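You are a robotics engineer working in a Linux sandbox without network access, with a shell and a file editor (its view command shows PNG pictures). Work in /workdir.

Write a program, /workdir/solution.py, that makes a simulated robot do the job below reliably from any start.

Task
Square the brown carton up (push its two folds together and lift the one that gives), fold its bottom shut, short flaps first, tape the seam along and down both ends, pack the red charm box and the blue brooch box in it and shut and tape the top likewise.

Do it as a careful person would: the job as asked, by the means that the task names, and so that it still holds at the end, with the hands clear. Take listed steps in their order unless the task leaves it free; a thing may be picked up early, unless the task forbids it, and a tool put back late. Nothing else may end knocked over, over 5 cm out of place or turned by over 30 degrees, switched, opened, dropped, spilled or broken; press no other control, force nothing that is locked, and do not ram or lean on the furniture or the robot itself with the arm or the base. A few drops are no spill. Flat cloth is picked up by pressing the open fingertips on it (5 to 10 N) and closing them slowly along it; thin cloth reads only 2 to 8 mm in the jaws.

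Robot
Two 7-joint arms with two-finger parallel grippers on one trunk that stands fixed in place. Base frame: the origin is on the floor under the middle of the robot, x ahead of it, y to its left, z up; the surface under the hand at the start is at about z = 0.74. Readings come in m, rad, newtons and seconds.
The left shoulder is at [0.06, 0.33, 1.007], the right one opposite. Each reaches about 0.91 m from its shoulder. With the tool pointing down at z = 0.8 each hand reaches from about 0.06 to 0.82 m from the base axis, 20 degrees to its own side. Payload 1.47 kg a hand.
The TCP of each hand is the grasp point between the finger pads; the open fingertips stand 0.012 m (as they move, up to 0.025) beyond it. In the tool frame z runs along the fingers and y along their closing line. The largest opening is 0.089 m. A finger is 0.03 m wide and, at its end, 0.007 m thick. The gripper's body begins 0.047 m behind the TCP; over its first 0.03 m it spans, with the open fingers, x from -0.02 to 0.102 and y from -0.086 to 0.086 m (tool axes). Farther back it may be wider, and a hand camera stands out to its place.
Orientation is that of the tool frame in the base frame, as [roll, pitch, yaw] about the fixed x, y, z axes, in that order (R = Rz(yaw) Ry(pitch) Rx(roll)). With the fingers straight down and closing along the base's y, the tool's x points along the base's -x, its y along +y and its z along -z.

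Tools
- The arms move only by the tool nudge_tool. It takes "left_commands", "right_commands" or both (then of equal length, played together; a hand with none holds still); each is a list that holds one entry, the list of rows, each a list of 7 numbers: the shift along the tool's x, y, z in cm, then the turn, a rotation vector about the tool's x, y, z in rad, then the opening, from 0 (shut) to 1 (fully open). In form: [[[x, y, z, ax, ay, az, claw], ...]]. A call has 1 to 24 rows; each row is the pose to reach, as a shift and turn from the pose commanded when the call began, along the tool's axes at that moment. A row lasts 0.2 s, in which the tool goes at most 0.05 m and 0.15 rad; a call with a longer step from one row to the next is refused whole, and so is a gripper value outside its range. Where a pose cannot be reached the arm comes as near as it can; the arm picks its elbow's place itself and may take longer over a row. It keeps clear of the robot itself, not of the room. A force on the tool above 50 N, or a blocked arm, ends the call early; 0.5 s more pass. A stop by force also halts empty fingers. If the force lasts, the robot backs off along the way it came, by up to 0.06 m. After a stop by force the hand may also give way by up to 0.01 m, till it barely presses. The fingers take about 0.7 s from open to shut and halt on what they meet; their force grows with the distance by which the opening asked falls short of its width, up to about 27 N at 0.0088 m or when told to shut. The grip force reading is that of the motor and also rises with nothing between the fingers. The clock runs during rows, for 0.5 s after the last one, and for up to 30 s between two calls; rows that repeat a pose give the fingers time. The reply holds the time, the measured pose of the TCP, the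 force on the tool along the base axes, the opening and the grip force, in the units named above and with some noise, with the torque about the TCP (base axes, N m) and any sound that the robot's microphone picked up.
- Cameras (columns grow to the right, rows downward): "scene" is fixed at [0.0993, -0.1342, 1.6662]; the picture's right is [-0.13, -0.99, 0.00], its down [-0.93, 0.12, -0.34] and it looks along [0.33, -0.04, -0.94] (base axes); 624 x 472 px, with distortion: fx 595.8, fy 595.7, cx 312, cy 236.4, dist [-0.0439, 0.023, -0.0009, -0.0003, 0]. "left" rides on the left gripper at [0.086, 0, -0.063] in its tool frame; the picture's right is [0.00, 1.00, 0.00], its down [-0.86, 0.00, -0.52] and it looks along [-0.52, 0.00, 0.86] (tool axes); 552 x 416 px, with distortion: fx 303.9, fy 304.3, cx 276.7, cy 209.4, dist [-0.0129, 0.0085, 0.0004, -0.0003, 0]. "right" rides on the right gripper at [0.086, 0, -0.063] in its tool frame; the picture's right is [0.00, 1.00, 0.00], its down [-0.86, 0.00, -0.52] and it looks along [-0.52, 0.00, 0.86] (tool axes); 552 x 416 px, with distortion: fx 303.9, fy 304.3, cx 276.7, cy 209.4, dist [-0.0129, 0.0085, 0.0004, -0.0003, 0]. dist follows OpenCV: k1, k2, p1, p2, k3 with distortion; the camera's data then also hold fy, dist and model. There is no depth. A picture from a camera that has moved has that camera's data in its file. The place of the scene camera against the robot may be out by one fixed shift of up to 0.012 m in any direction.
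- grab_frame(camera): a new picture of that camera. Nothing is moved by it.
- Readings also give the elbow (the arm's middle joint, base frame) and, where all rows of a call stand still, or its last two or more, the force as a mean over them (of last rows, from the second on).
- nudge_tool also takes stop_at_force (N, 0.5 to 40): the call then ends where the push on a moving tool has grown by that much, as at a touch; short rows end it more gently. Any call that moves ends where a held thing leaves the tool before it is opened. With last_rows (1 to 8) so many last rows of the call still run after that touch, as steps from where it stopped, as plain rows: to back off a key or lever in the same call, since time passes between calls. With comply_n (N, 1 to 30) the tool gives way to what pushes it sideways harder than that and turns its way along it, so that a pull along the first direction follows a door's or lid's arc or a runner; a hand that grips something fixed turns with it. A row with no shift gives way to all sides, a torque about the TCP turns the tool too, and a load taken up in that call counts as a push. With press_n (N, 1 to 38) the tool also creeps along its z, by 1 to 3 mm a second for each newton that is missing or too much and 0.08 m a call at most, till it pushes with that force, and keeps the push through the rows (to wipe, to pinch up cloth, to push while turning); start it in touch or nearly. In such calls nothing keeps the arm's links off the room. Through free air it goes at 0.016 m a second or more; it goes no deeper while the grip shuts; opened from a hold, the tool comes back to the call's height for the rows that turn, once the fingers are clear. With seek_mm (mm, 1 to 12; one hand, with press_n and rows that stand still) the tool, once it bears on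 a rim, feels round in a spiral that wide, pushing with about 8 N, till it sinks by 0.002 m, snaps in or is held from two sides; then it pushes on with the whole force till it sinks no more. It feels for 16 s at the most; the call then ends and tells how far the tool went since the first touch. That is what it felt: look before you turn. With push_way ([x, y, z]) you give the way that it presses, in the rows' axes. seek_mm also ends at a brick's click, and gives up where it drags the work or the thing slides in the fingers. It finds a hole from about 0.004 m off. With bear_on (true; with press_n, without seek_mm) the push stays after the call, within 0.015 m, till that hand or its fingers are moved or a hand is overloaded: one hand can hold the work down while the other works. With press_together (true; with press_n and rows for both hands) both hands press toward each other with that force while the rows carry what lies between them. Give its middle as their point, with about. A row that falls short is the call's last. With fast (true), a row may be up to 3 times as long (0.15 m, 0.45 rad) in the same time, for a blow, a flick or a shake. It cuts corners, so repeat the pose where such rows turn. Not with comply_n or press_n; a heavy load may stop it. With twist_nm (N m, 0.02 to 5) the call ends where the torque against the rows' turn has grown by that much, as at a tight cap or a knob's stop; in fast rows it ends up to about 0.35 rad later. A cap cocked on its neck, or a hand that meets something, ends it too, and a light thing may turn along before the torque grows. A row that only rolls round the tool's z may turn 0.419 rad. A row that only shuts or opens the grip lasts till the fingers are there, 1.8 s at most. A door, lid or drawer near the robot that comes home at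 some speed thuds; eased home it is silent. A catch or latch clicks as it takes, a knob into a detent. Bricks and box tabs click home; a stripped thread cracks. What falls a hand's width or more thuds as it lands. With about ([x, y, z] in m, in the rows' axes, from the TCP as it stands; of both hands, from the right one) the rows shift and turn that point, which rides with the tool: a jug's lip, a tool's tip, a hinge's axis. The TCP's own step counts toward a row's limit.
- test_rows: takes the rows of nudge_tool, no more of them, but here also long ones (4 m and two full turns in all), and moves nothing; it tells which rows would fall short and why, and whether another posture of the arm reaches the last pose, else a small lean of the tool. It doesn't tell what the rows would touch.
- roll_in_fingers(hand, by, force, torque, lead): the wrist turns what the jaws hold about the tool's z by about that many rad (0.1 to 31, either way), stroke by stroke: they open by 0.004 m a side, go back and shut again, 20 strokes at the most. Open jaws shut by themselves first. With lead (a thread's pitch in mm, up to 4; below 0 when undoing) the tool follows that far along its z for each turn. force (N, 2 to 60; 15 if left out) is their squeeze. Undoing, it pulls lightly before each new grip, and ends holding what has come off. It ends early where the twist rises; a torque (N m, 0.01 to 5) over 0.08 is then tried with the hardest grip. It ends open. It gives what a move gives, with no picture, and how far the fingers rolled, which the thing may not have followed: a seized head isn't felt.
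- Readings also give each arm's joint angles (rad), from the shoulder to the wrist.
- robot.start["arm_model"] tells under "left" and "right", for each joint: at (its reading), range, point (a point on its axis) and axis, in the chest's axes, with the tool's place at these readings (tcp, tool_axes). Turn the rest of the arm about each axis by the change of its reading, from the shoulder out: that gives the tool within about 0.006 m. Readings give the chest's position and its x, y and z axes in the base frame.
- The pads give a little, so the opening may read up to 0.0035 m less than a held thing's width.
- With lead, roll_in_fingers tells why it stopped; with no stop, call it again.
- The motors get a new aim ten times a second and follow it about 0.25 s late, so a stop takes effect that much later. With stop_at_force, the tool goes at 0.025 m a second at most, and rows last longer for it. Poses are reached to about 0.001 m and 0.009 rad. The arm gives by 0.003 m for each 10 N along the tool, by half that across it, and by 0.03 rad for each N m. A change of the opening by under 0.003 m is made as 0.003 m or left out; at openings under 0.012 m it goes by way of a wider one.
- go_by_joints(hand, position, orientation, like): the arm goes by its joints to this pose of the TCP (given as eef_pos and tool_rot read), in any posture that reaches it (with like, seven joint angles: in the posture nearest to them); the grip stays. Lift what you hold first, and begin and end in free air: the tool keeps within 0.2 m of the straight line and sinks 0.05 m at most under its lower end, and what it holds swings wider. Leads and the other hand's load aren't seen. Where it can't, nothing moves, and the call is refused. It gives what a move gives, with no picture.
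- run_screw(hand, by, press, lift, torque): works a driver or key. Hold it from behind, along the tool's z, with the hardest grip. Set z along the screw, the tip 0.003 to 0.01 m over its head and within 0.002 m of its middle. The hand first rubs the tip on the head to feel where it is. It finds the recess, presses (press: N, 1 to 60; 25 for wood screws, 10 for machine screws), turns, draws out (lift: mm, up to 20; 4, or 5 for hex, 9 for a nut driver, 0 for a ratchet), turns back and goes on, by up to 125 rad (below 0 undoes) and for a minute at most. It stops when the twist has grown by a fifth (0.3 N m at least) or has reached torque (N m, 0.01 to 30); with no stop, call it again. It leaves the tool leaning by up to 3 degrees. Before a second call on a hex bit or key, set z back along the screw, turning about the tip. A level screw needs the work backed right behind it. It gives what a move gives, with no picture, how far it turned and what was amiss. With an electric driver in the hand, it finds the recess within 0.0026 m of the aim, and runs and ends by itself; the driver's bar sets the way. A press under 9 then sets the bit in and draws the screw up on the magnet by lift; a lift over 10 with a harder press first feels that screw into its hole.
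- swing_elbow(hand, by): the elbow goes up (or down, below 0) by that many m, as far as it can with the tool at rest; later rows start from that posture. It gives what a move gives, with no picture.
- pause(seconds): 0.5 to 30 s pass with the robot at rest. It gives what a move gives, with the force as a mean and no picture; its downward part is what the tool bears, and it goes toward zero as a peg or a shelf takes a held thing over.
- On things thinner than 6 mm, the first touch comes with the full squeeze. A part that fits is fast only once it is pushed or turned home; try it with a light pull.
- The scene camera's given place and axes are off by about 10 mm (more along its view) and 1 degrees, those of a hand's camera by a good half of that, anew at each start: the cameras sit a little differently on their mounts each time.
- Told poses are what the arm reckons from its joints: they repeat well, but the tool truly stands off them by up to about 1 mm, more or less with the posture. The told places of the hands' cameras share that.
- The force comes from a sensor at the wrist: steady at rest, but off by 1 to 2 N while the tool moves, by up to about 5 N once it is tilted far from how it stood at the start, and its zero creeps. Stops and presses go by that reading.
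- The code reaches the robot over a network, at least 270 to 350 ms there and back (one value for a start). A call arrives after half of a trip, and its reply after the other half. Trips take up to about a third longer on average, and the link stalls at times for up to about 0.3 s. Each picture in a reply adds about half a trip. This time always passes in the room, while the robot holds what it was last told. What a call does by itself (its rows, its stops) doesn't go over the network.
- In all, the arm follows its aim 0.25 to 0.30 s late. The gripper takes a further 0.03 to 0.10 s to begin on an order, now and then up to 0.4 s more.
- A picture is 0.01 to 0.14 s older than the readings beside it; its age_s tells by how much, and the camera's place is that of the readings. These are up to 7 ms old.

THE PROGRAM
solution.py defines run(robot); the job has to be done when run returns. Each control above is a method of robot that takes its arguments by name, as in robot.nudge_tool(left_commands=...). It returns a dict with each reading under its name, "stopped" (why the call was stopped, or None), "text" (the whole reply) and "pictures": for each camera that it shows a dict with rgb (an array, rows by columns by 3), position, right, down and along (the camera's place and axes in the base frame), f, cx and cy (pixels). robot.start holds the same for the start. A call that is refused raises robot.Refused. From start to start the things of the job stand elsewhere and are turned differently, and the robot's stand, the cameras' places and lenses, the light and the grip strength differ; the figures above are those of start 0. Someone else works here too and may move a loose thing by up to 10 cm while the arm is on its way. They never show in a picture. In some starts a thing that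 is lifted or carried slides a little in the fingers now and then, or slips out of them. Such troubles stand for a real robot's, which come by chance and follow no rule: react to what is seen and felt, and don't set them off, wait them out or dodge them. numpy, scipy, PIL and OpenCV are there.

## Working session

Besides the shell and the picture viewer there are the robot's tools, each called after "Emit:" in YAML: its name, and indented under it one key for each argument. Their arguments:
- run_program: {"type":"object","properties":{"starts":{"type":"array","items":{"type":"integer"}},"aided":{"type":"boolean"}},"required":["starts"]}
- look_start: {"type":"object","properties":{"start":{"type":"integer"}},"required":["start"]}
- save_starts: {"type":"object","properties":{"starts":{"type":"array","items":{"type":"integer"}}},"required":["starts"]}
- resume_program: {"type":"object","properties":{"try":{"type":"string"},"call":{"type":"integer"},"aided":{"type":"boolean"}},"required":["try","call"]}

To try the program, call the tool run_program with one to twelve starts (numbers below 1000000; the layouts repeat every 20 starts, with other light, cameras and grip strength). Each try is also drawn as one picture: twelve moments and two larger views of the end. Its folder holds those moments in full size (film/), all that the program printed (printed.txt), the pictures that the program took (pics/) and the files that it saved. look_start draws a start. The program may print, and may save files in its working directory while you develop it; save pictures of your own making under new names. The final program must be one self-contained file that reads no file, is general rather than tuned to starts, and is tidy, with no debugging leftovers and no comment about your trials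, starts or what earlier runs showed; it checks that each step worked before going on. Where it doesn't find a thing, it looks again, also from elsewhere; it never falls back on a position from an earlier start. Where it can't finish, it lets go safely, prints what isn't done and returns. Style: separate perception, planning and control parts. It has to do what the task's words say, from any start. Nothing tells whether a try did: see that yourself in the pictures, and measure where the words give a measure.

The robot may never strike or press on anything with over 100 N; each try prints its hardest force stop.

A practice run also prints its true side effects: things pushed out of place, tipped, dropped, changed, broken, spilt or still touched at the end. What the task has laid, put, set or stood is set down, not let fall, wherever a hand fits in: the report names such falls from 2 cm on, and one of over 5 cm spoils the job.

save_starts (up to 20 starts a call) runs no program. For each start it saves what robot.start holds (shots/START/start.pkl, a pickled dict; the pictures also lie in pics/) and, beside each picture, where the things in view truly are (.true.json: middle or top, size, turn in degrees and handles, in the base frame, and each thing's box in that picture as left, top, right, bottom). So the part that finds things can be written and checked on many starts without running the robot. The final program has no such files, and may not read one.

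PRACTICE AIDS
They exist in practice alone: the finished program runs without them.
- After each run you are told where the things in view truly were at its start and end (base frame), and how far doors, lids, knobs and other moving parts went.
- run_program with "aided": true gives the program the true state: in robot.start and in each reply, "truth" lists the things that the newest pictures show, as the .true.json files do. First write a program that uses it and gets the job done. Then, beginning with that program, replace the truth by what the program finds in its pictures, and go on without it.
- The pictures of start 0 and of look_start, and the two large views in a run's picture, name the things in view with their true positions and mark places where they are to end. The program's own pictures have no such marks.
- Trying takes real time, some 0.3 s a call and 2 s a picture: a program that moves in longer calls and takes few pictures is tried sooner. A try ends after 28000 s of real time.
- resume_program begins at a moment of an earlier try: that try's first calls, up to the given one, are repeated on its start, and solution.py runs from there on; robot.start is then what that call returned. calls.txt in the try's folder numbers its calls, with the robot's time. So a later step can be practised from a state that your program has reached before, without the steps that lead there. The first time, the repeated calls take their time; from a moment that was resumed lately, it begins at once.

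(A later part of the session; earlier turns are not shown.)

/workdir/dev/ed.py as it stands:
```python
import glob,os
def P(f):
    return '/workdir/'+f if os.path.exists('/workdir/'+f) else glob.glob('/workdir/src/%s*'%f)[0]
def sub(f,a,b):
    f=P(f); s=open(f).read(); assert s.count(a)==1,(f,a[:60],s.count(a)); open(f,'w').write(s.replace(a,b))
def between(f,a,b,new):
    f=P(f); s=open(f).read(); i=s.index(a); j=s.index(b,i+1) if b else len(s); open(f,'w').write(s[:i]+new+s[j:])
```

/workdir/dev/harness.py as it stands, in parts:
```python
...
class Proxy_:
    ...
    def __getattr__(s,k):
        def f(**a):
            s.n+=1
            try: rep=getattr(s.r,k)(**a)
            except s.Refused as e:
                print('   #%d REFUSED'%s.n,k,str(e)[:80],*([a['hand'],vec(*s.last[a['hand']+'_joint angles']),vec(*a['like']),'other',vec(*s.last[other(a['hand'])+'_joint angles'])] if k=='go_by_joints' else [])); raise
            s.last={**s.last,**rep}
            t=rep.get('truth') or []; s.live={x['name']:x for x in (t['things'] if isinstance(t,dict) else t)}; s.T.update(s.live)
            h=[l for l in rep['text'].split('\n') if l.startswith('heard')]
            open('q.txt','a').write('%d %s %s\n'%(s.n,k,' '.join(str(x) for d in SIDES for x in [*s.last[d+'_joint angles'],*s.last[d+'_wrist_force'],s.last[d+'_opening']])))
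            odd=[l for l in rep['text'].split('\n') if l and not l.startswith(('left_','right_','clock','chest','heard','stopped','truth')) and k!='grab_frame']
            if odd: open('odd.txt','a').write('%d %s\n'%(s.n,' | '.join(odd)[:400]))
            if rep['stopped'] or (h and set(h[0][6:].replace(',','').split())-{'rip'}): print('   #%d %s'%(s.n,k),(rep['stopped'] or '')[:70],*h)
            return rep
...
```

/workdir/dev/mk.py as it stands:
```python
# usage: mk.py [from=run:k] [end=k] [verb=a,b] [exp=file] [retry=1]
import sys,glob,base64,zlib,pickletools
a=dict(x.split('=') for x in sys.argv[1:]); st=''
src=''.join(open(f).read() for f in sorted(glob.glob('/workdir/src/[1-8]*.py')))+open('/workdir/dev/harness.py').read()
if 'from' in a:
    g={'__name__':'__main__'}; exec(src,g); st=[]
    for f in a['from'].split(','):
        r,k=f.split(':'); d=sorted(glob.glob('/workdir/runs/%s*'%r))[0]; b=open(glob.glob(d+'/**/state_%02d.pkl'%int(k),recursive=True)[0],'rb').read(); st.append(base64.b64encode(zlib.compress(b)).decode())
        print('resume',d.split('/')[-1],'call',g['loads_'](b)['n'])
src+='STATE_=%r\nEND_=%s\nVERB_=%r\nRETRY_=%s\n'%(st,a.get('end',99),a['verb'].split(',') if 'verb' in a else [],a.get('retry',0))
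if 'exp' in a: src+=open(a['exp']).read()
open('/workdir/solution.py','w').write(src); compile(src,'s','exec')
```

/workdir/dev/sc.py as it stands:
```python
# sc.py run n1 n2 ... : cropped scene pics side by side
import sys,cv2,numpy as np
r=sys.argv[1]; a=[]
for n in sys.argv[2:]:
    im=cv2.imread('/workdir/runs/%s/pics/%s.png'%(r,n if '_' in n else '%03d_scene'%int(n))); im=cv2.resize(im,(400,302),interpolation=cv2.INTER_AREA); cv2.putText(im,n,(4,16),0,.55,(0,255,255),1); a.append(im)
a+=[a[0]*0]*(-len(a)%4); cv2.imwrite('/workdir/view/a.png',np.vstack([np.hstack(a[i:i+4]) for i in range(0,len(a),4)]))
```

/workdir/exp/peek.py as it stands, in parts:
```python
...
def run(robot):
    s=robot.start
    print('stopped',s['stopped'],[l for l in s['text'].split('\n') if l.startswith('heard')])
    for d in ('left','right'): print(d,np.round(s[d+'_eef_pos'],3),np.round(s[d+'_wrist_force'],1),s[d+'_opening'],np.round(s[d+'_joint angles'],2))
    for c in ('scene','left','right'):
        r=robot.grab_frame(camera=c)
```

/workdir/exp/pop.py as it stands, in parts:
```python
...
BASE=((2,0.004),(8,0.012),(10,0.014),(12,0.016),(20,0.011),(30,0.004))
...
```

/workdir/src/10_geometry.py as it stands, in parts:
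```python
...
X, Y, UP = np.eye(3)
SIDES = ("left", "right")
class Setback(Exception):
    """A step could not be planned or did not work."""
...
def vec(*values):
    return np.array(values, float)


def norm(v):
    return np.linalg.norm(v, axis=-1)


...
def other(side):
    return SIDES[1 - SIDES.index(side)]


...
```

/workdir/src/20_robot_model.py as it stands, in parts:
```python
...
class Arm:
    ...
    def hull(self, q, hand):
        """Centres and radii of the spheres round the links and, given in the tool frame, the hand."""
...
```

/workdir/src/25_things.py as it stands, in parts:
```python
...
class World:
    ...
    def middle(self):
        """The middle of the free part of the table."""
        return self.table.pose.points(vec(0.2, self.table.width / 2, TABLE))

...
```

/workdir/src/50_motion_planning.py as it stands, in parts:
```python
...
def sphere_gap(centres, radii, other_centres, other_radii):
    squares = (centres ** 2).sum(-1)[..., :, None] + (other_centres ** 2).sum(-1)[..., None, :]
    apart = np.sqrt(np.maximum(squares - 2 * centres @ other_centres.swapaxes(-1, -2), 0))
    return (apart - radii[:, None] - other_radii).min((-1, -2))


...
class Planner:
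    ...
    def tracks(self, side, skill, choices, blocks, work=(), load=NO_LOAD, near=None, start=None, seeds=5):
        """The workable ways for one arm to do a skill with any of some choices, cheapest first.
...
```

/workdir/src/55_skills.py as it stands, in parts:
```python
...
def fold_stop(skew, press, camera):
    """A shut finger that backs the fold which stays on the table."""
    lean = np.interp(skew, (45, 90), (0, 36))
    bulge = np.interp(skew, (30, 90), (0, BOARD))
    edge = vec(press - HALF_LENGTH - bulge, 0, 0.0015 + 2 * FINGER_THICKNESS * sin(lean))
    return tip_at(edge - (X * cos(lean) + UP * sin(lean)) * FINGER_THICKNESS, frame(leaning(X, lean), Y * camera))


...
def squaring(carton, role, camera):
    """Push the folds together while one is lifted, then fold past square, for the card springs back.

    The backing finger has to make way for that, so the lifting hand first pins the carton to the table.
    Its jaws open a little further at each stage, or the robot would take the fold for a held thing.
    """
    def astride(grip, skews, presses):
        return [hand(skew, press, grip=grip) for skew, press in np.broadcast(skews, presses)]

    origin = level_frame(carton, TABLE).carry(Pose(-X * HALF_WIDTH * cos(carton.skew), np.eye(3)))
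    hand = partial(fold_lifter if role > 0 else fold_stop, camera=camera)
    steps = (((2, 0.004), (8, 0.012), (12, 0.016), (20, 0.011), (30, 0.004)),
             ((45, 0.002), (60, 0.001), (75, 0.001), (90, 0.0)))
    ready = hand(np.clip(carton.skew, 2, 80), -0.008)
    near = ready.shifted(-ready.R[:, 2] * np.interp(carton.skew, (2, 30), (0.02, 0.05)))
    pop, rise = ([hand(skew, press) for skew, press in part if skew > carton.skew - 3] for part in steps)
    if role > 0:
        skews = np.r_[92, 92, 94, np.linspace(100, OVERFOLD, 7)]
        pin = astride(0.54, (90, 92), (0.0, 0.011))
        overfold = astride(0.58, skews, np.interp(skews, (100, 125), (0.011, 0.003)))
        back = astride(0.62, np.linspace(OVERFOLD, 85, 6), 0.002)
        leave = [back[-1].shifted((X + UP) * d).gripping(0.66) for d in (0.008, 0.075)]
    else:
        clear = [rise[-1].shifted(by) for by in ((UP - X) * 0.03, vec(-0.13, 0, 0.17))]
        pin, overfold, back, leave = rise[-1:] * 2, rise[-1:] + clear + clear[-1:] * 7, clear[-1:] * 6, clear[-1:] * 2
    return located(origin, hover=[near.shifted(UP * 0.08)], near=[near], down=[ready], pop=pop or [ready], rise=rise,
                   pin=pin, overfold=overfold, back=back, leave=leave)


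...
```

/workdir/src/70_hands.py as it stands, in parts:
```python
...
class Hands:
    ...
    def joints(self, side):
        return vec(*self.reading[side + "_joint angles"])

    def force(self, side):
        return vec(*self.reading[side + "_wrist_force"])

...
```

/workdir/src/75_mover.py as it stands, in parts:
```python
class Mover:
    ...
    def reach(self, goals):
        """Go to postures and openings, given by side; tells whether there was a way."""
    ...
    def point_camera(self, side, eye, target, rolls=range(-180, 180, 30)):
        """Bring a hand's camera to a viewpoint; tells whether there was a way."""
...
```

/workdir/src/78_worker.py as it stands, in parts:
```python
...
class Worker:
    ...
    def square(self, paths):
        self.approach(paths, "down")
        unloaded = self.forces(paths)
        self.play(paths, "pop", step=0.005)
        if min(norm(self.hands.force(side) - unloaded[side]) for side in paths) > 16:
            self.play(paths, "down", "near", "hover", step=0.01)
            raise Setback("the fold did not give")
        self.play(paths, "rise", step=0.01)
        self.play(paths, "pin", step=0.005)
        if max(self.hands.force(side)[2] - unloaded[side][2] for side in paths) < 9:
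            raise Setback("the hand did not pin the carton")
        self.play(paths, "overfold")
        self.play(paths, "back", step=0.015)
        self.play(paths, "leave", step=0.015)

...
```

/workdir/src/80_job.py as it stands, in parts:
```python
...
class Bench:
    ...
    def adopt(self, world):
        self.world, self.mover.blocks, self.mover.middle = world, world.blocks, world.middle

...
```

Emit:
resume_program:
  try: "077_start119"
  call: 108
  aided: true

```text
start 119: the program ran to its end; ended at 306 s after 82 calls; force stops 1, the hardest at 52 N; side effects: none; picture: runs/082_start119/film.png
truly, at the start (base frame, m): brown carton middle [0.44, -0.206, 0.742], turned -83.0 degrees; red charm box middle [0.503, 0.003, 0.755], turned 86.0 degrees; brown carton inside top [0.395, -0.211, 0.818], turned -83.0 degrees; blue brooch box middle [0.375, 0.026, 0.757], turned 56.0 degrees; brown carton back wall middle [0.458, -0.354, 0.751], turned to 178.0 degrees (shut 90.0, open 0.0); brown carton back bottom flap middle [0.37, -0.365, 0.751], turned to 0.0 degrees (shut 90.0, open 0.0); brown carton back top flap middle [0.546, -0.343, 0.751], turned to 0.0 degrees (shut 90.0, open 0.0); brown carton left top flap middle [0.52, -0.165, 0.748], turned to 0.0 degrees (shut 90.0, open 0.0); brown carton left wall middle [0.436, -0.176, 0.748], turned to 2.0 degrees (shut 90.0, open 0.0); brown carton front bottom flap middle [0.351, -0.216, 0.742], turned to 0.0 degrees (shut 90.0, open 0.0); brown carton left bottom flap middle [0.352, -0.186, 0.748], turned to 0.0 degrees (shut 90.0, open 0.0); brown carton front top flap middle [0.528, -0.195, 0.742], turned to 0.0 degrees (shut 90.0, open 0.0); red tape gun middle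 [0.446, -0.53, 0.769], turned -1.0 degrees; carton leaflet middle [0.767, -0.267, 0.873], turned -98.0 degrees
truly, at the end (base frame, m): brown carton middle [0.394, -0.198, 0.742], turned -56.0 degrees; red charm box middle [0.503, 0.003, 0.755], turned 86.0 degrees; brown carton inside top [0.357, -0.224, 0.818], turned -56.0 degrees; blue brooch box middle [0.375, 0.026, 0.757], turned 56.0 degrees; brown carton right wall middle [0.496, -0.347, 0.745], turned to 2.7 degrees (shut 90.0, open 0.0); brown carton left wall middle [0.377, -0.174, 0.749], turned to 2.7 degrees (shut 90.0, open 0.0); brown carton back wall middle [0.479, -0.322, 0.753], turned to 177.3 degrees (shut 90.0, open 0.0); brown carton right top flap middle [0.566, -0.299, 0.745], turned to -0.0 degrees (shut 90.0, open 0.0); brown carton right bottom flap middle [0.425, -0.395, 0.745], turned to 0.0 degrees (shut 90.0, open 0.0); brown carton left bottom flap middle [0.307, -0.221, 0.749], turned to 0.2 degrees (shut 90.0, open 0.0); brown carton left top flap middle [0.447, -0.126, 0.749], turned to 0.1 degrees (shut 90.0, open 0.0); brown carton back top flap middle [0.552, -0.272, 0.752], turned to 0.4 degrees (shut 90.0, open 0.0); brown carton back bottom flap middle [0.405, -0.372, 0.752], turned to 0.4 degrees (shut 90.0, open 0.0); red tape gun middle [0.446, -0.53, 0.769], turned -1.0 degrees; brown carton front bottom flap middle [0.321, -0.249, 0.742], turned to 0.1 degrees (shut 90.0, open 0.0); brown carton front top flap middle [0.468, -0.148, 0.742], turned to 0.1 degrees (shut 90.0, open 0.0)
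truly, parts that move: brown carton back wall turns from 90 (shut) to 0 (open) degrees: 178 at the start, 161.4 to 178 on the way, 177.3 at the end; brown carton back bottom flap turns from 90 (shut) to 0 (open) degrees: 0 at the start, 0 to 0.4 on the way, 0.4 at the end; brown carton back top flap turns from 90 (shut) to 0 (open) degrees: 0 at the start, 0 to 0.5 on the way, 0.4 at the end; brown carton left top flap turns from 90 (shut) to 0 (open) degrees: 0 at the start, 0 to 0.1 on the way, 0.1 at the end; brown carton left wall turns from 90 (shut) to 0 (open) degrees: 2 at the start, 2 to 18.6 on the way, 2.7 at the end; brown carton front bottom flap turns from 90 (shut) to 0 (open) degrees: 0 at the start, 0 to 0.1 on the way, 0.1 at the end; brown carton left bottom flap turns from 90 (shut) to 0 (open) degrees: 0 at the start, 0 to 0.4 on the way, 0.2 at the end; brown carton front top flap turns from 90 (shut) to 0 (open) degrees: 0 at the start, 0 to 0.1 on the way, 0.1 at the end
end origin-true [ 0.205  0.364 -2.   ] stop z 0.34136013499786594
```

```bash
cd /workdir && cat runs/082_start119/log.txt | cut -c1-260
```

```text
end origin-true [ 0.205  0.364 -2.   ] stop z 0.34136013499786594
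end base 4,1|4,-1 19,9|15,-0 24,11|18,0 27,12|21,0 17,8|20,2 11,7|18,3
   #80 nudge_tool stopped in row 1 (left hand): the force on the tool passed its limit a
end r12 5,3|4,-0 14,7|12,-0 17,9|14,0 20,11|16,0 26,14|18,1 30,16|21,1 32,17|24,1 36,20|26,1 40,22|28,1 4,3|3,-1
end r6 6,2|5,-1 14,5|10,-0 16,6|13,-0 21,10|16,-1 25,13|19,-1 28,15|21,0 31,16|23,0 34,18|26,0 38,20|29,0 42,22|32,0
end r12 l8 6,3|5,-0 14,7|12,1>3 16,8|13,1>12
end r12 l8 z.5 7,2|5,-0 14,6|12,0 17,8|13,1>12
end r6 l4 5,2|5,-1 11,6|11,-0 16,9|13,-0>3 18,9|15,-0>3 21,10|16,-0>7
end r20 l10 6,3|6,-0 15,8|12,2>19
end r12 l-4 6,3|6,-0>3 17,12|12,-0>12
```

```bash
cd /workdir && cat >> exp/pop.py <<'E'
VAR=[('base l8',8,0.001,((2,0.004),(5,0.008),(6.5,0.010))+BASE[1:])]
E
python3 dev/mk.py from=078_start119:1 exp=exp/pop.py
```

```text
resume 078_start119 call 55
```

Emit:
resume_program:
  try: "077_start119"
  call: 108
  aided: true

```text
start 119: the program ran to its end; ended at 199 s after 9 calls; force stops 0; side effects: none; picture: runs/083_start119/film.png
truly, at the start (base frame, m): brown carton middle [0.44, -0.206, 0.742], turned -83.0 degrees; red charm box middle [0.503, 0.003, 0.755], turned 86.0 degrees; brown carton inside top [0.395, -0.211, 0.818], turned -83.0 degrees; blue brooch box middle [0.375, 0.026, 0.757], turned 56.0 degrees; brown carton back wall middle [0.458, -0.354, 0.751], turned to 178.0 degrees (shut 90.0, open 0.0); brown carton back bottom flap middle [0.37, -0.365, 0.751], turned to 0.0 degrees (shut 90.0, open 0.0); brown carton back top flap middle [0.546, -0.343, 0.751], turned to 0.0 degrees (shut 90.0, open 0.0); brown carton left top flap middle [0.52, -0.165, 0.748], turned to 0.0 degrees (shut 90.0, open 0.0); brown carton left wall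 middle [0.436, -0.176, 0.748], turned to 2.0 degrees (shut 90.0, open 0.0); brown carton front bottom flap middle [0.351, -0.216, 0.742], turned to 0.0 degrees (shut 90.0, open 0.0); brown carton left bottom flap middle [0.352, -0.186, 0.748], turned to 0.0 degrees (shut 90.0, open 0.0); brown carton front top flap middle [0.528, -0.195, 0.742], turned to 0.0 degrees (shut 90.0, open 0.0); red tape gun middle [0.446, -0.53, 0.769], turned -1.0 degrees; carton leaflet middle [0.767, -0.267, 0.873], turned -98.0 degrees
truly, at the end (base frame, m): brown carton middle [0.39, -0.193, 0.742], turned -55.0 degrees; red charm box middle [0.503, 0.003, 0.755], turned 86.0 degrees; brown carton inside top [0.354, -0.218, 0.818], turned -55.0 degrees; blue brooch box middle [0.375, 0.026, 0.757], turned 56.0 degrees; brown carton right wall middle [0.493, -0.34, 0.744], turned to 2.0 degrees (shut 90.0, open 0.0); brown carton left wall middle [0.373, -0.168, 0.748], turned to 2.0 degrees (shut 90.0, open 0.0); brown carton back wall middle [0.476, -0.315, 0.751], turned to 178.0 degrees (shut 90.0, open 0.0); brown carton right bottom flap middle [0.424, -0.389, 0.744], turned to -0.0 degrees (shut 90.0, open 0.0); brown carton right top flap middle [0.563, -0.291, 0.744], turned to -0.1 degrees (shut 90.0, open 0.0); brown carton left top flap middle [0.443, -0.119, 0.748], turned to 0.0 degrees (shut 90.0, open 0.0); brown carton left bottom flap middle [0.303, -0.216, 0.748], turned to 0.3 degrees (shut 90.0, open 0.0); brown carton back bottom flap middle [0.403, -0.366, 0.751], turned to 0.0 degrees (shut 90.0, open 0.0); brown carton back top flap middle [0.549, -0.264, 0.751], turned to 0.5 degrees (shut 90.0, open 0.0); red tape gun middle [0.446, -0.53, 0.769], turned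 -1.0 degrees; brown carton front top flap middle [0.463, -0.142, 0.742], turned to 0.0 degrees (shut 90.0, open 0.0); brown carton front bottom flap middle [0.317, -0.243, 0.742], turned to 0.0 degrees (shut 90.0, open 0.0)
truly, parts that move: brown carton back wall turns from 90 (shut) to 0 (open) degrees: 178 at the start, 172.9 to 178 on the way, 178 at the end; brown carton back bottom flap turns from 90 (shut) to 0 (open) degrees: 0 at the start, 0 to 0 on the way, 0 at the end; brown carton back top flap turns from 90 (shut) to 0 (open) degrees: 0 at the start, 0 to 0.5 on the way, 0.5 at the end; brown carton left top flap turns from 90 (shut) to 0 (open) degrees: 0 at the start, 0 to 0 on the way, 0 at the end; brown carton left wall turns from 90 (shut) to 0 (open) degrees: 2 at the start, 2 to 7.1 on the way, 2 at the end; brown carton front bottom flap turns from 90 (shut) to 0 (open) degrees: 0 at the start, 0 to 0 on the way, 0 at the end; brown carton left bottom flap turns from 90 (shut) to 0 (open) degrees: 0 at the start, 0 to 0.4 on the way, 0.3 at the end; brown carton front top flap turns from 90 (shut) to 0 (open) degrees: 0 at the start, 0 to 0 on the way, 0 at the end
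end origin-true [ 0.205  0.364 -2.   ] stop z 0.34136013499786594
```

```bash
cd /workdir && cat runs/083_start119/log.txt | cut -c1-260
```

```text
end origin-true [ 0.205  0.364 -2.   ] stop z 0.34136013499786594
end base l8 4,2|4,-0 11,6|10,-1 13,7|12,-0>7
```

```bash
cd /workdir && cat > /tmp/t3.py <<'E'
exec(open('dev/ed.py').read())
sub('55','''    """A shut finger that backs the fold which stays on the table."""
    lean = np.interp(skew, (45, 90), (0, 36))
''','''    """A shut finger that backs the fold which stays on the table; it leans away, so as not to jam the upper layer."""
    lean = np.interp(skew, (55, 90), (8, 36))
''')
sub('55','0, 0.0015 + 2 * FINGER','0, 0.001 + 2 * FINGER')
sub('55','(20, 0.011), (30, 0.004)),','(20, 0.011), (30, 0.004), (38, 0.003)),')
sub('78','''if min(norm(self.hands.force(side) - unloaded[side]) for side in paths) > 16:''','''if max(norm(self.hands.force(side) - unloaded[side]) for side in paths) > 17:''')
E
python3 /tmp/t3.py; ls runs/077_start95/pics/*scene.png | sed 's/.*\///; s/_scene.png//' | tr '\n' ' '; sed -n 455,570p runs/077_start95/calls.txt | awk '{printf "%s|", $0}' | sed 's/go_by_joints/G/g; s/nudge_tool/N/g; s/grab_frame/P/g; s/\.. s / /g'
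```

```text
000 066 076 082 102 111 116 136 146 151 168 176 181 193 200 204 213 222 227 242 249 253 273 337 357 366 371 385 394 399 412 421 426 440 445 449 458 464 468 477 489 492 499 503 513 523 528 532 542 547 551 557 570 577 582 592 599 603 612 620 625 638 646 650 668 729 758 455 812 P|456 813 P|457 814 P|458 815 P|459 815 P|460 818 G|461 821 G|462 823 G|463 825 G|464 826 P|465 826 P|466 827 N|467 832 N|468 832 P|469 832 P|470 835 N|471 837 N|472 839 G|473 840 G|474 841 G|475 843 G|476 844 G|477 846 G|478 846 P|479 847 P|480 848 N|481 849 P|482 850 N|483 851 N|484 854 G|485 855 G|486 857 G|487 859 N|488 859 P|489 860 P|490 860 P|491 868 N|492 871 G|493 871 P|494 871 P|495 874 N|496 878 N|497 878 P|498 879 P|499 880 N|500 884 N|501 885 N|502 886 N|503 888 N|504 890 G|505 892 G|506 895 N|507 895 P|508 895 P|509 896 P|510 898 G|511 900 G|512 901 P|513 901 P|514 903 N|515 907 N|516 907 P|517 907 P|518 909 N|519 912 N|520 913 G|521 915 G|522 915 P|523 916 P|524 918 N|525 918 P|526 920 N|527 928 N|528 931 N|529 932 N|530 936 N|531 938 G|532 940 G|533 941 G|534 943 N|535 943 P|536 944 P|537 944 P|538 946 N|539 948 G|540 950 N|541 951 G|542 952 P|543 952 P|544 952 P|545 954 N|546 958 N|547 958 P|548 958 P|549 959 P|550 966 N|551 968 N|552 971 N|553 973 G|554 974 N|555 976 G|556 978 N|557 978 P|558 979 P|559 979 P|560 996 N|561 998 G|562 1000 G|563 1002 G|564 1002 P|565 1003 P|566 1004 N|567 1008 N|568 1009 P|569 1009 P|570 1011 N|
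```

```bash
cd /workdir && python3 dev/sc.py 077_start95 440 445 458 464 468 477 489 492 499 503 513 523
```

```text
(no output)
```

View /workdir/view/a.png

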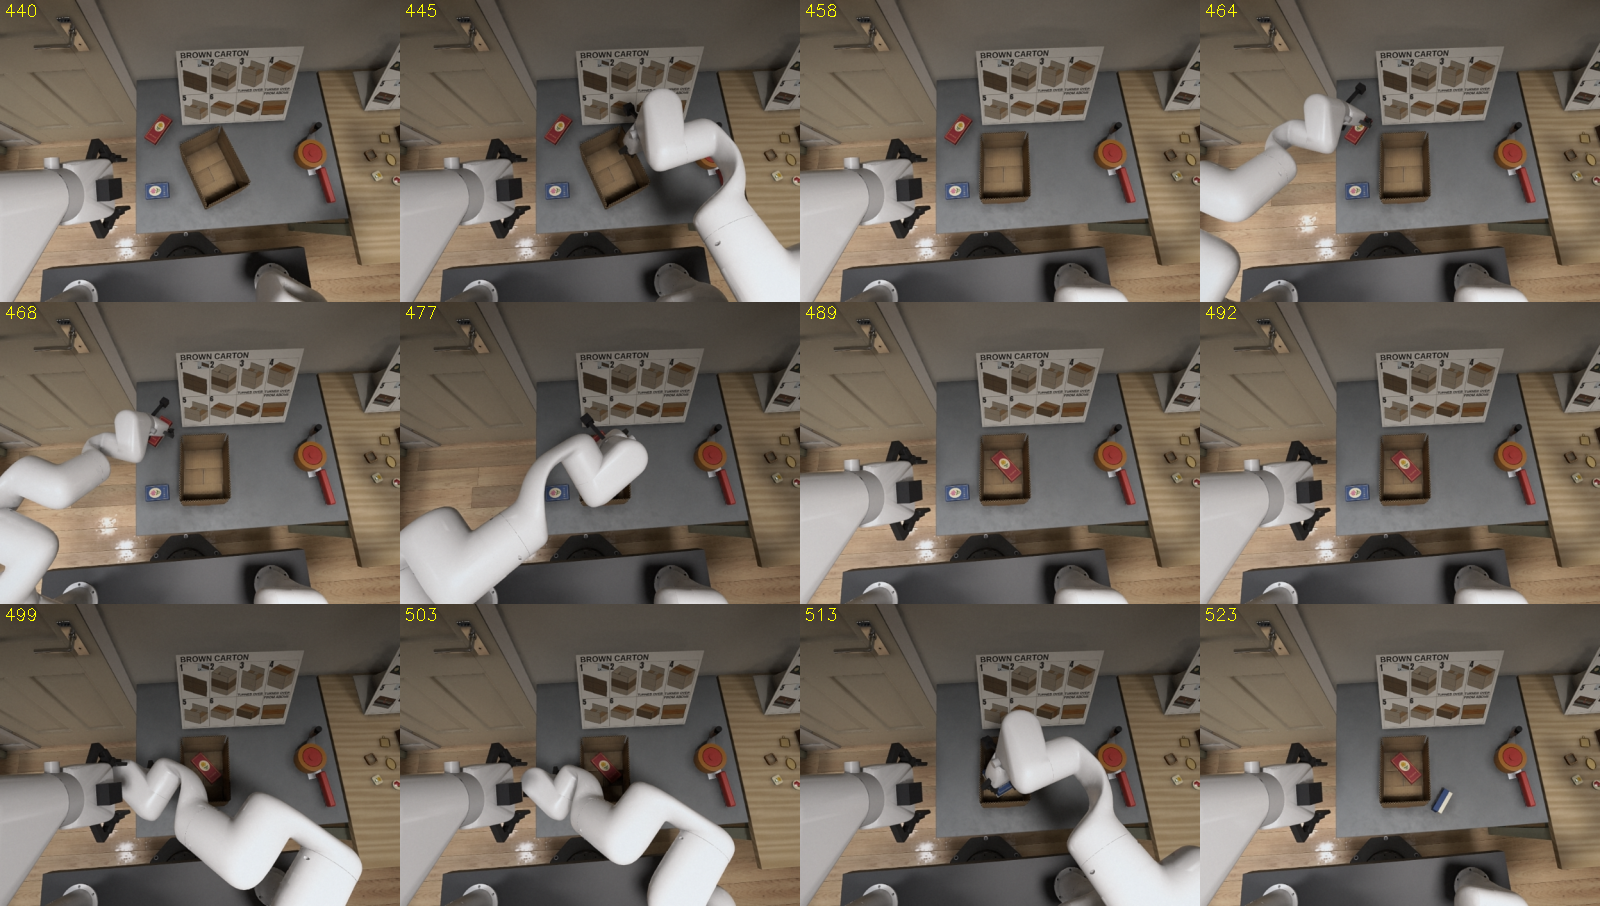

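```bash
cd /workdir && cat > /tmp/t4.py <<'E'
exec(open('dev/ed.py').read())
between('75','''    def stand_by(self, *sides):''',None,'''    def stands_by(self, side):
        return side in self.standing_by and norm(self.hands.joints(side) - self.standing_by[side]) < 0.05

    def retire(self, side, further=0.0):
        """Bring an arm out of the way, to where its camera overlooks the table."""
        out = self.hands.arms[side].mirror
        for y, z in ((0.42, 1.22), (0.46, 1.3), (0.36, 1.36)):
            if self.point_camera(side, vec(0.36, self.middle[1] + out * (y + further), z), self.middle + UP * 0.08):
                self.standing_by[side] = self.hands.joints(side)
                return

    def stand_by(self, *sides):
        """Each arm gets two tries, for the other may be in its way at first."""
        for side in 2 * (sides or SIDES):
            if not self.stands_by(side):
                self.retire(side)
        if not all(map(self.stands_by, sides or SIDES)):
            raise Setback("an arm found no way out")

    def give_way(self, side, track):
        """An arm that stands by goes further off if the other's work comes near it."""
        for further in (0.1, 0.2):
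            if self.stands_by(side) and sphere_gap(track.centres, track.radii, *self.hands.hull(side)).min() < 0.04:
                self.retire(side, further)

    def begin(self, plan, thing):
        """Bring the hands of a plan to their first poses."""
        paths = plan.paths(thing)
        for side, track in plan.tracks.items():
            if other(side) not in paths:
                self.give_way(other(side), track)
        goals = {side: (track.q[0], paths[side]["hover"][0].grip) for side, track in plan.tracks.items()}
        if not self.reach(goals):
            raise Setback("there is no way to where the work begins")


''')
E
python3 /tmp/t4.py; python3 dev/sc.py 077_start119 515 522 532 538 542 552 559 563; cat dev/noisy.py; cat dev/dry.py
```

```text
# noisy.py endstep seeds(a:b) layouts... : dry runs with small perception noise and other planner seeds
import os,sys; A=sys.argv[1:]
exec(open('/workdir/dev/dry.py').read().split("if __name__")[0]); exec(open('/workdir/dev/harness.py').read().split('def angles_')[0])
pr=print
for k in map(int,A[2:]):
  out=[]
  for seed in range(*map(int,A[1].split(':'))):
    j=Dry(Kin(k)); j.k=k; j.log=[]; j.done=set(); r=np.random.default_rng(seed+100*k); j.planner.random=np.random.default_rng(seed); W=world(k)[0]; t0=time.time()
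    for n,t in W.things.items(): W.things[n]=t.moved(*r.normal(size=3)*(.002,.002,.7))
    W.table=Table(W.table.pose.shifted(r.normal(size=3)*(.005,.005,0)),W.table.width)
    j.mover.stand_by(); j.adopt(W)
    def print(*a): j.log.append('<'+str(a[0]).split(': ')[-1][:50]+'>')
    try: ok=all(j.attempt(*st) for st in j.steps()[1:int(A[0])])
    except Exception: ok=False; j.log.append(traceback.format_exc()[-500:])
    print=pr
    if not ok: open('/tmp/bad_%d_%d.pkl'%(k,seed),'wb').write(dumps_(j.world))
    L=j.log if int(A[0])<5 else [x for x in j.log if x[0]=='<' or (' ' in x and x[-3:].replace('.','').isdigit() and float(x[-3:])>2.2)]
    out.append(('' if ok else 'FAIL%d '%seed)+' '.join(L).replace('drag','d').replace('squa','s').replace('tipp','t').replace('the hands have no room at the','noroom'))
  print(k,' | '.join(out),flush=True)
# kinematic dry run of the real Job: python3 dev/dry.py <starts>  (start>=100: layout s%20 jittered)
exec(open('/workdir/dev/wl.py').read())
import traceback
V=os.environ.get('V')
class Kin:
    class Refused(Exception): pass
    def __init__(s,k):
        s.start=start(k%20); s.h=Hands(Fake(s.start)); s.q={d:s.h.joints(d) for d in SIDES}; s.cmd={d:s.h.pose(d) for d in SIDES}; s.n=0; s.gap=(1,0)
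    def rep(s):
        s.n+=1; r=dict(text='heard: rip, snap',stopped=None)
        for d in SIDES:
            p=s.h.arms[d].pose(s.q[d]); r.update({d+'_eef_pos':p.p,d+'_tool_rot':Rotation.from_matrix(p.R).as_euler('xyz'),d+'_joint angles':s.q[d],d+'_opening':s.cmd[d].grip*JAW_SPAN})
        return r
    def pause(s,**k): return s.rep()
    def go_by_joints(s,hand,like,**k): s.q[hand]=vec(*like); s.cmd[hand]=s.h.arms[hand].pose(s.q[hand],s.cmd[hand].grip); return s.rep()
    def nudge_tool(s,**k):
        for d in SIDES:
            c=s.cmd[d]
            for r in k.get(d+'_commands',[[]])[0]:
                p=c.carry(Pose(vec(*r[:3])/100,Rotation.from_rotvec(r[3:6]).as_matrix(),r[6])); s.q[d],_=s.h.arms[d].solve(p.p,p.R,s.q[d],3); s.cmd[d]=p
        return s.rep()
rng=np.random.default_rng(0)
TRUE={}; F=os.environ.get('F')
def refine(views,thing): return Sighting(thing,0.0 if thing.name in TRUE else 1.0)
def tape_shown(*a): return [None]
def follow_up(views,world,guesses,anywhere=False):
    g=guesses[0]
    if g.name in TRUE: return Sighting(TRUE.pop(g.name),1.0)
    return Sighting(g.moved(*rng.normal(size=3)*(0.003,0.003,1.0)) if len(guesses)>1 else g,1.0)
Hands.bear=lambda s,w,f,*a:f
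Hands.holds=lambda s,d:bool(len(s.load[d])) or sys._getframe(1).f_code.co_name!='withdraw'
Eyes.look=lambda s,*c:[]
def grasp_(self,paths,width): pass
Worker.grasp=grasp_
Worker.square=lambda s,p:s.play(p,'down','pop','rise','pin','overfold','back','leave')
def jitter(k):
    r=np.random.default_rng(k); W,_=world(k%20)
    if k<100: return W
    for n in list(W.things):
        for _ in range(200):
            t=W.things[n].moved(*r.normal(size=3)*{'carton':(0.02,0.03,25),'tape gun':(0.02,0.015,6)}.get(n,(0.04,0.04,60)))
            c=np.concatenate([b.corners() for b in t.blocks()]); c=np.concatenate([(c[:,None]*a+c*(1-a)).reshape(-1,3) for a in (0,.17,.33,.5)])
            if W.room(c,n)>0.006 and W.table.inset(c).min()>(-0.02 if n=='carton' else 0.015): W.things[n]=t; break
    return W
class Dry(Job):
    def survey(s): list(s.tour()); s.adopt(jitter(s.k))
    def present_grasp(s,d): return s.held[d].grasp
    def is_inside(s,b): return b.name not in s.lost and b.name not in s.world.things
    def scatter(s,th,spread,upset):
        W=s.world
        for i in range(2000):
            t=th.upsets()[s.r.choice(len(th.upsets()),p=[.6,.2,.2] if isinstance(th,Box) else [.4,.3,.15,.15])] if upset else th
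            t=t.moved(*s.r.normal(size=3)*(spread*(1+i/100),spread*(1+i/100),40 if upset else 10))
            c=np.concatenate([b.corners() for b in t.blocks()]); c=np.concatenate([(c[:,None]*a+c*(1-a)).reshape(-1,3) for a in (0,.17,.33,.5)])
            if W.room(c,t.name)>0.002 and W.table.inset(c).min()>-0.01: return t
    def fault(s,kind,name):
        key=(kind,name,len(s.packed))
        if not F or kind not in F or ('b' if 'box' in name else 'g' if 'gun' in name else 'c') not in F or key in s.done: return False
        s.done.add(key); return True
    def drop(s,d):
        th=s.held[d].thing; now=s.in_hand(d); u=s.r.uniform(); t=s.scatter(th.placed(th.pose.p*(1-u)+s.carton.pose.p*u,th.yaw+u*wrap(now.yaw-th.yaw)),0.04,True)
        TRUE[th.name]=t; s.lost[th.name]=s.let_go(d); s.log.append('DROP%d'%t.upper_side); s.last=(copy(s.world).having(t),); raise Setback('')
    def right_gun(s):
        u=s.locate(Gun.name).upper_side; super().right_gun(); g=s.lost[Gun.name]; s.log.append('R%d>%d'%(u,g.upper_side))
    def sound_grasp(s,d,lee):
        if s.fault('d',s.held[d].thing.name): s.drop(d)
        return super().sound_grasp(d,lee)
    def approach(s,name,planning):
        if name in s.world.things and s.fault('m',name): TRUE[name]=s.scatter(s.world.things[name],0.045,False); s.log.append('MOVE'); s.last=(s.world.having(TRUE[name]),)
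        plan,paths=super().approach(name,planning); f=getattr(plan.skill(s.world.things[name]),'func').__name__
        s.log.append('%s%s'%(f[:4],'' if plan.cost<1 else ' %.1f'%plan.cost)); 
        if V: print(s.log[-1],plan.goal and (plan.goal.pose.p,plan.goal.yaw),'%.0f'%(time.time()-t0),flush=True)
        return plan,paths
    def tape_is_missing(s):
        pc=s.mover.point_camera; n=[]
        def f(side,eye,t,*a): r=pc(side,eye,t,*a); n.append('y' if r else '.'); return r
        s.mover.point_camera=f; r=super().tape_is_missing(); del s.mover.point_camera; s.log.append(''.join(n)); return r
    def tape(s,e): s.log.append('TAPE %.1f'%worst(s.tactics.tape(s.carton))); super().tape(e)
if __name__=='__main__':
  for k in map(int,sys.argv[1:]):
    R=Kin(k); j=Dry(R); j.k=k; j.log=[]; j.done=set(); j.r=np.random.default_rng(k+1000*int(os.environ.get('S',0))); t0=time.time(); pr=print
    def print(*a,**kw): pr(*a,**kw) if V else j.log.append('<'+' '.join(map(str,a))[:110]+'>')
    try: j.do()
    except Exception: j.log.append(traceback.format_exc()[-700:])
    print=pr; print(k,'n%d %.0fs'%(R.n,time.time()-t0),*j.log,flush=True)
```

View /workdir/view/a.png

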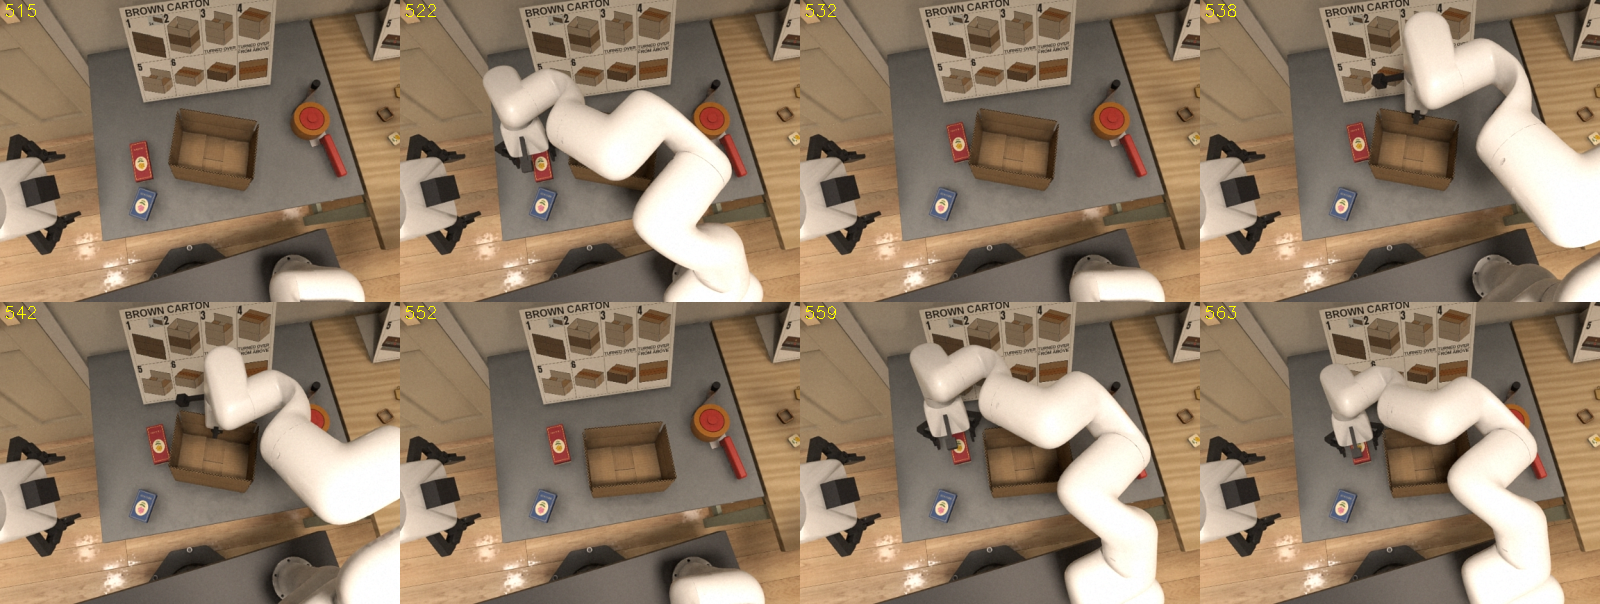

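```bash
cd /workdir && export OMP_NUM_THREADS=1 OPENBLAS_NUM_THREADS=1 && python3 - <<'E'
exec(open('dev/ed.py').read())
sub('dev/noisy.py',"    j.mover.stand_by(); j.adopt(W)\n","""    j.mover.stand_by(); j.adopt(W)
    def gw(side,track,f=j.mover.give_way):
        g=lambda:sphere_gap(track.centres,track.radii,*j.hands.hull(side)).min(); a=g(); f(side,track)
        if j.mover.stands_by(side) and a<0.04: j.log.append('<gw%s %.0f>%.0f>'%(side[0],a*1000,g()*1000))
    j.mover.give_way=gw
""")
E
nohup python3 dev/noisy.py 99 10:12 15 0 1 2 3 4 5 6 7 8 > /tmp/nA.txt 2>&1 &
cd /workdir; export OMP_NUM_THREADS=1 OPENBLAS_NUM_THREADS=1; nohup python3 dev/noisy.py 99 10:12 19 9 10 11 12 13 14 16 17 18 > /tmp/nB.txt 2>&1 &
sleep 5; cd /workdir; python3 dev/mk.py end=2 verb=down,pop,rise,pin,overfold,back retry=1
```

```text
(no output)
```

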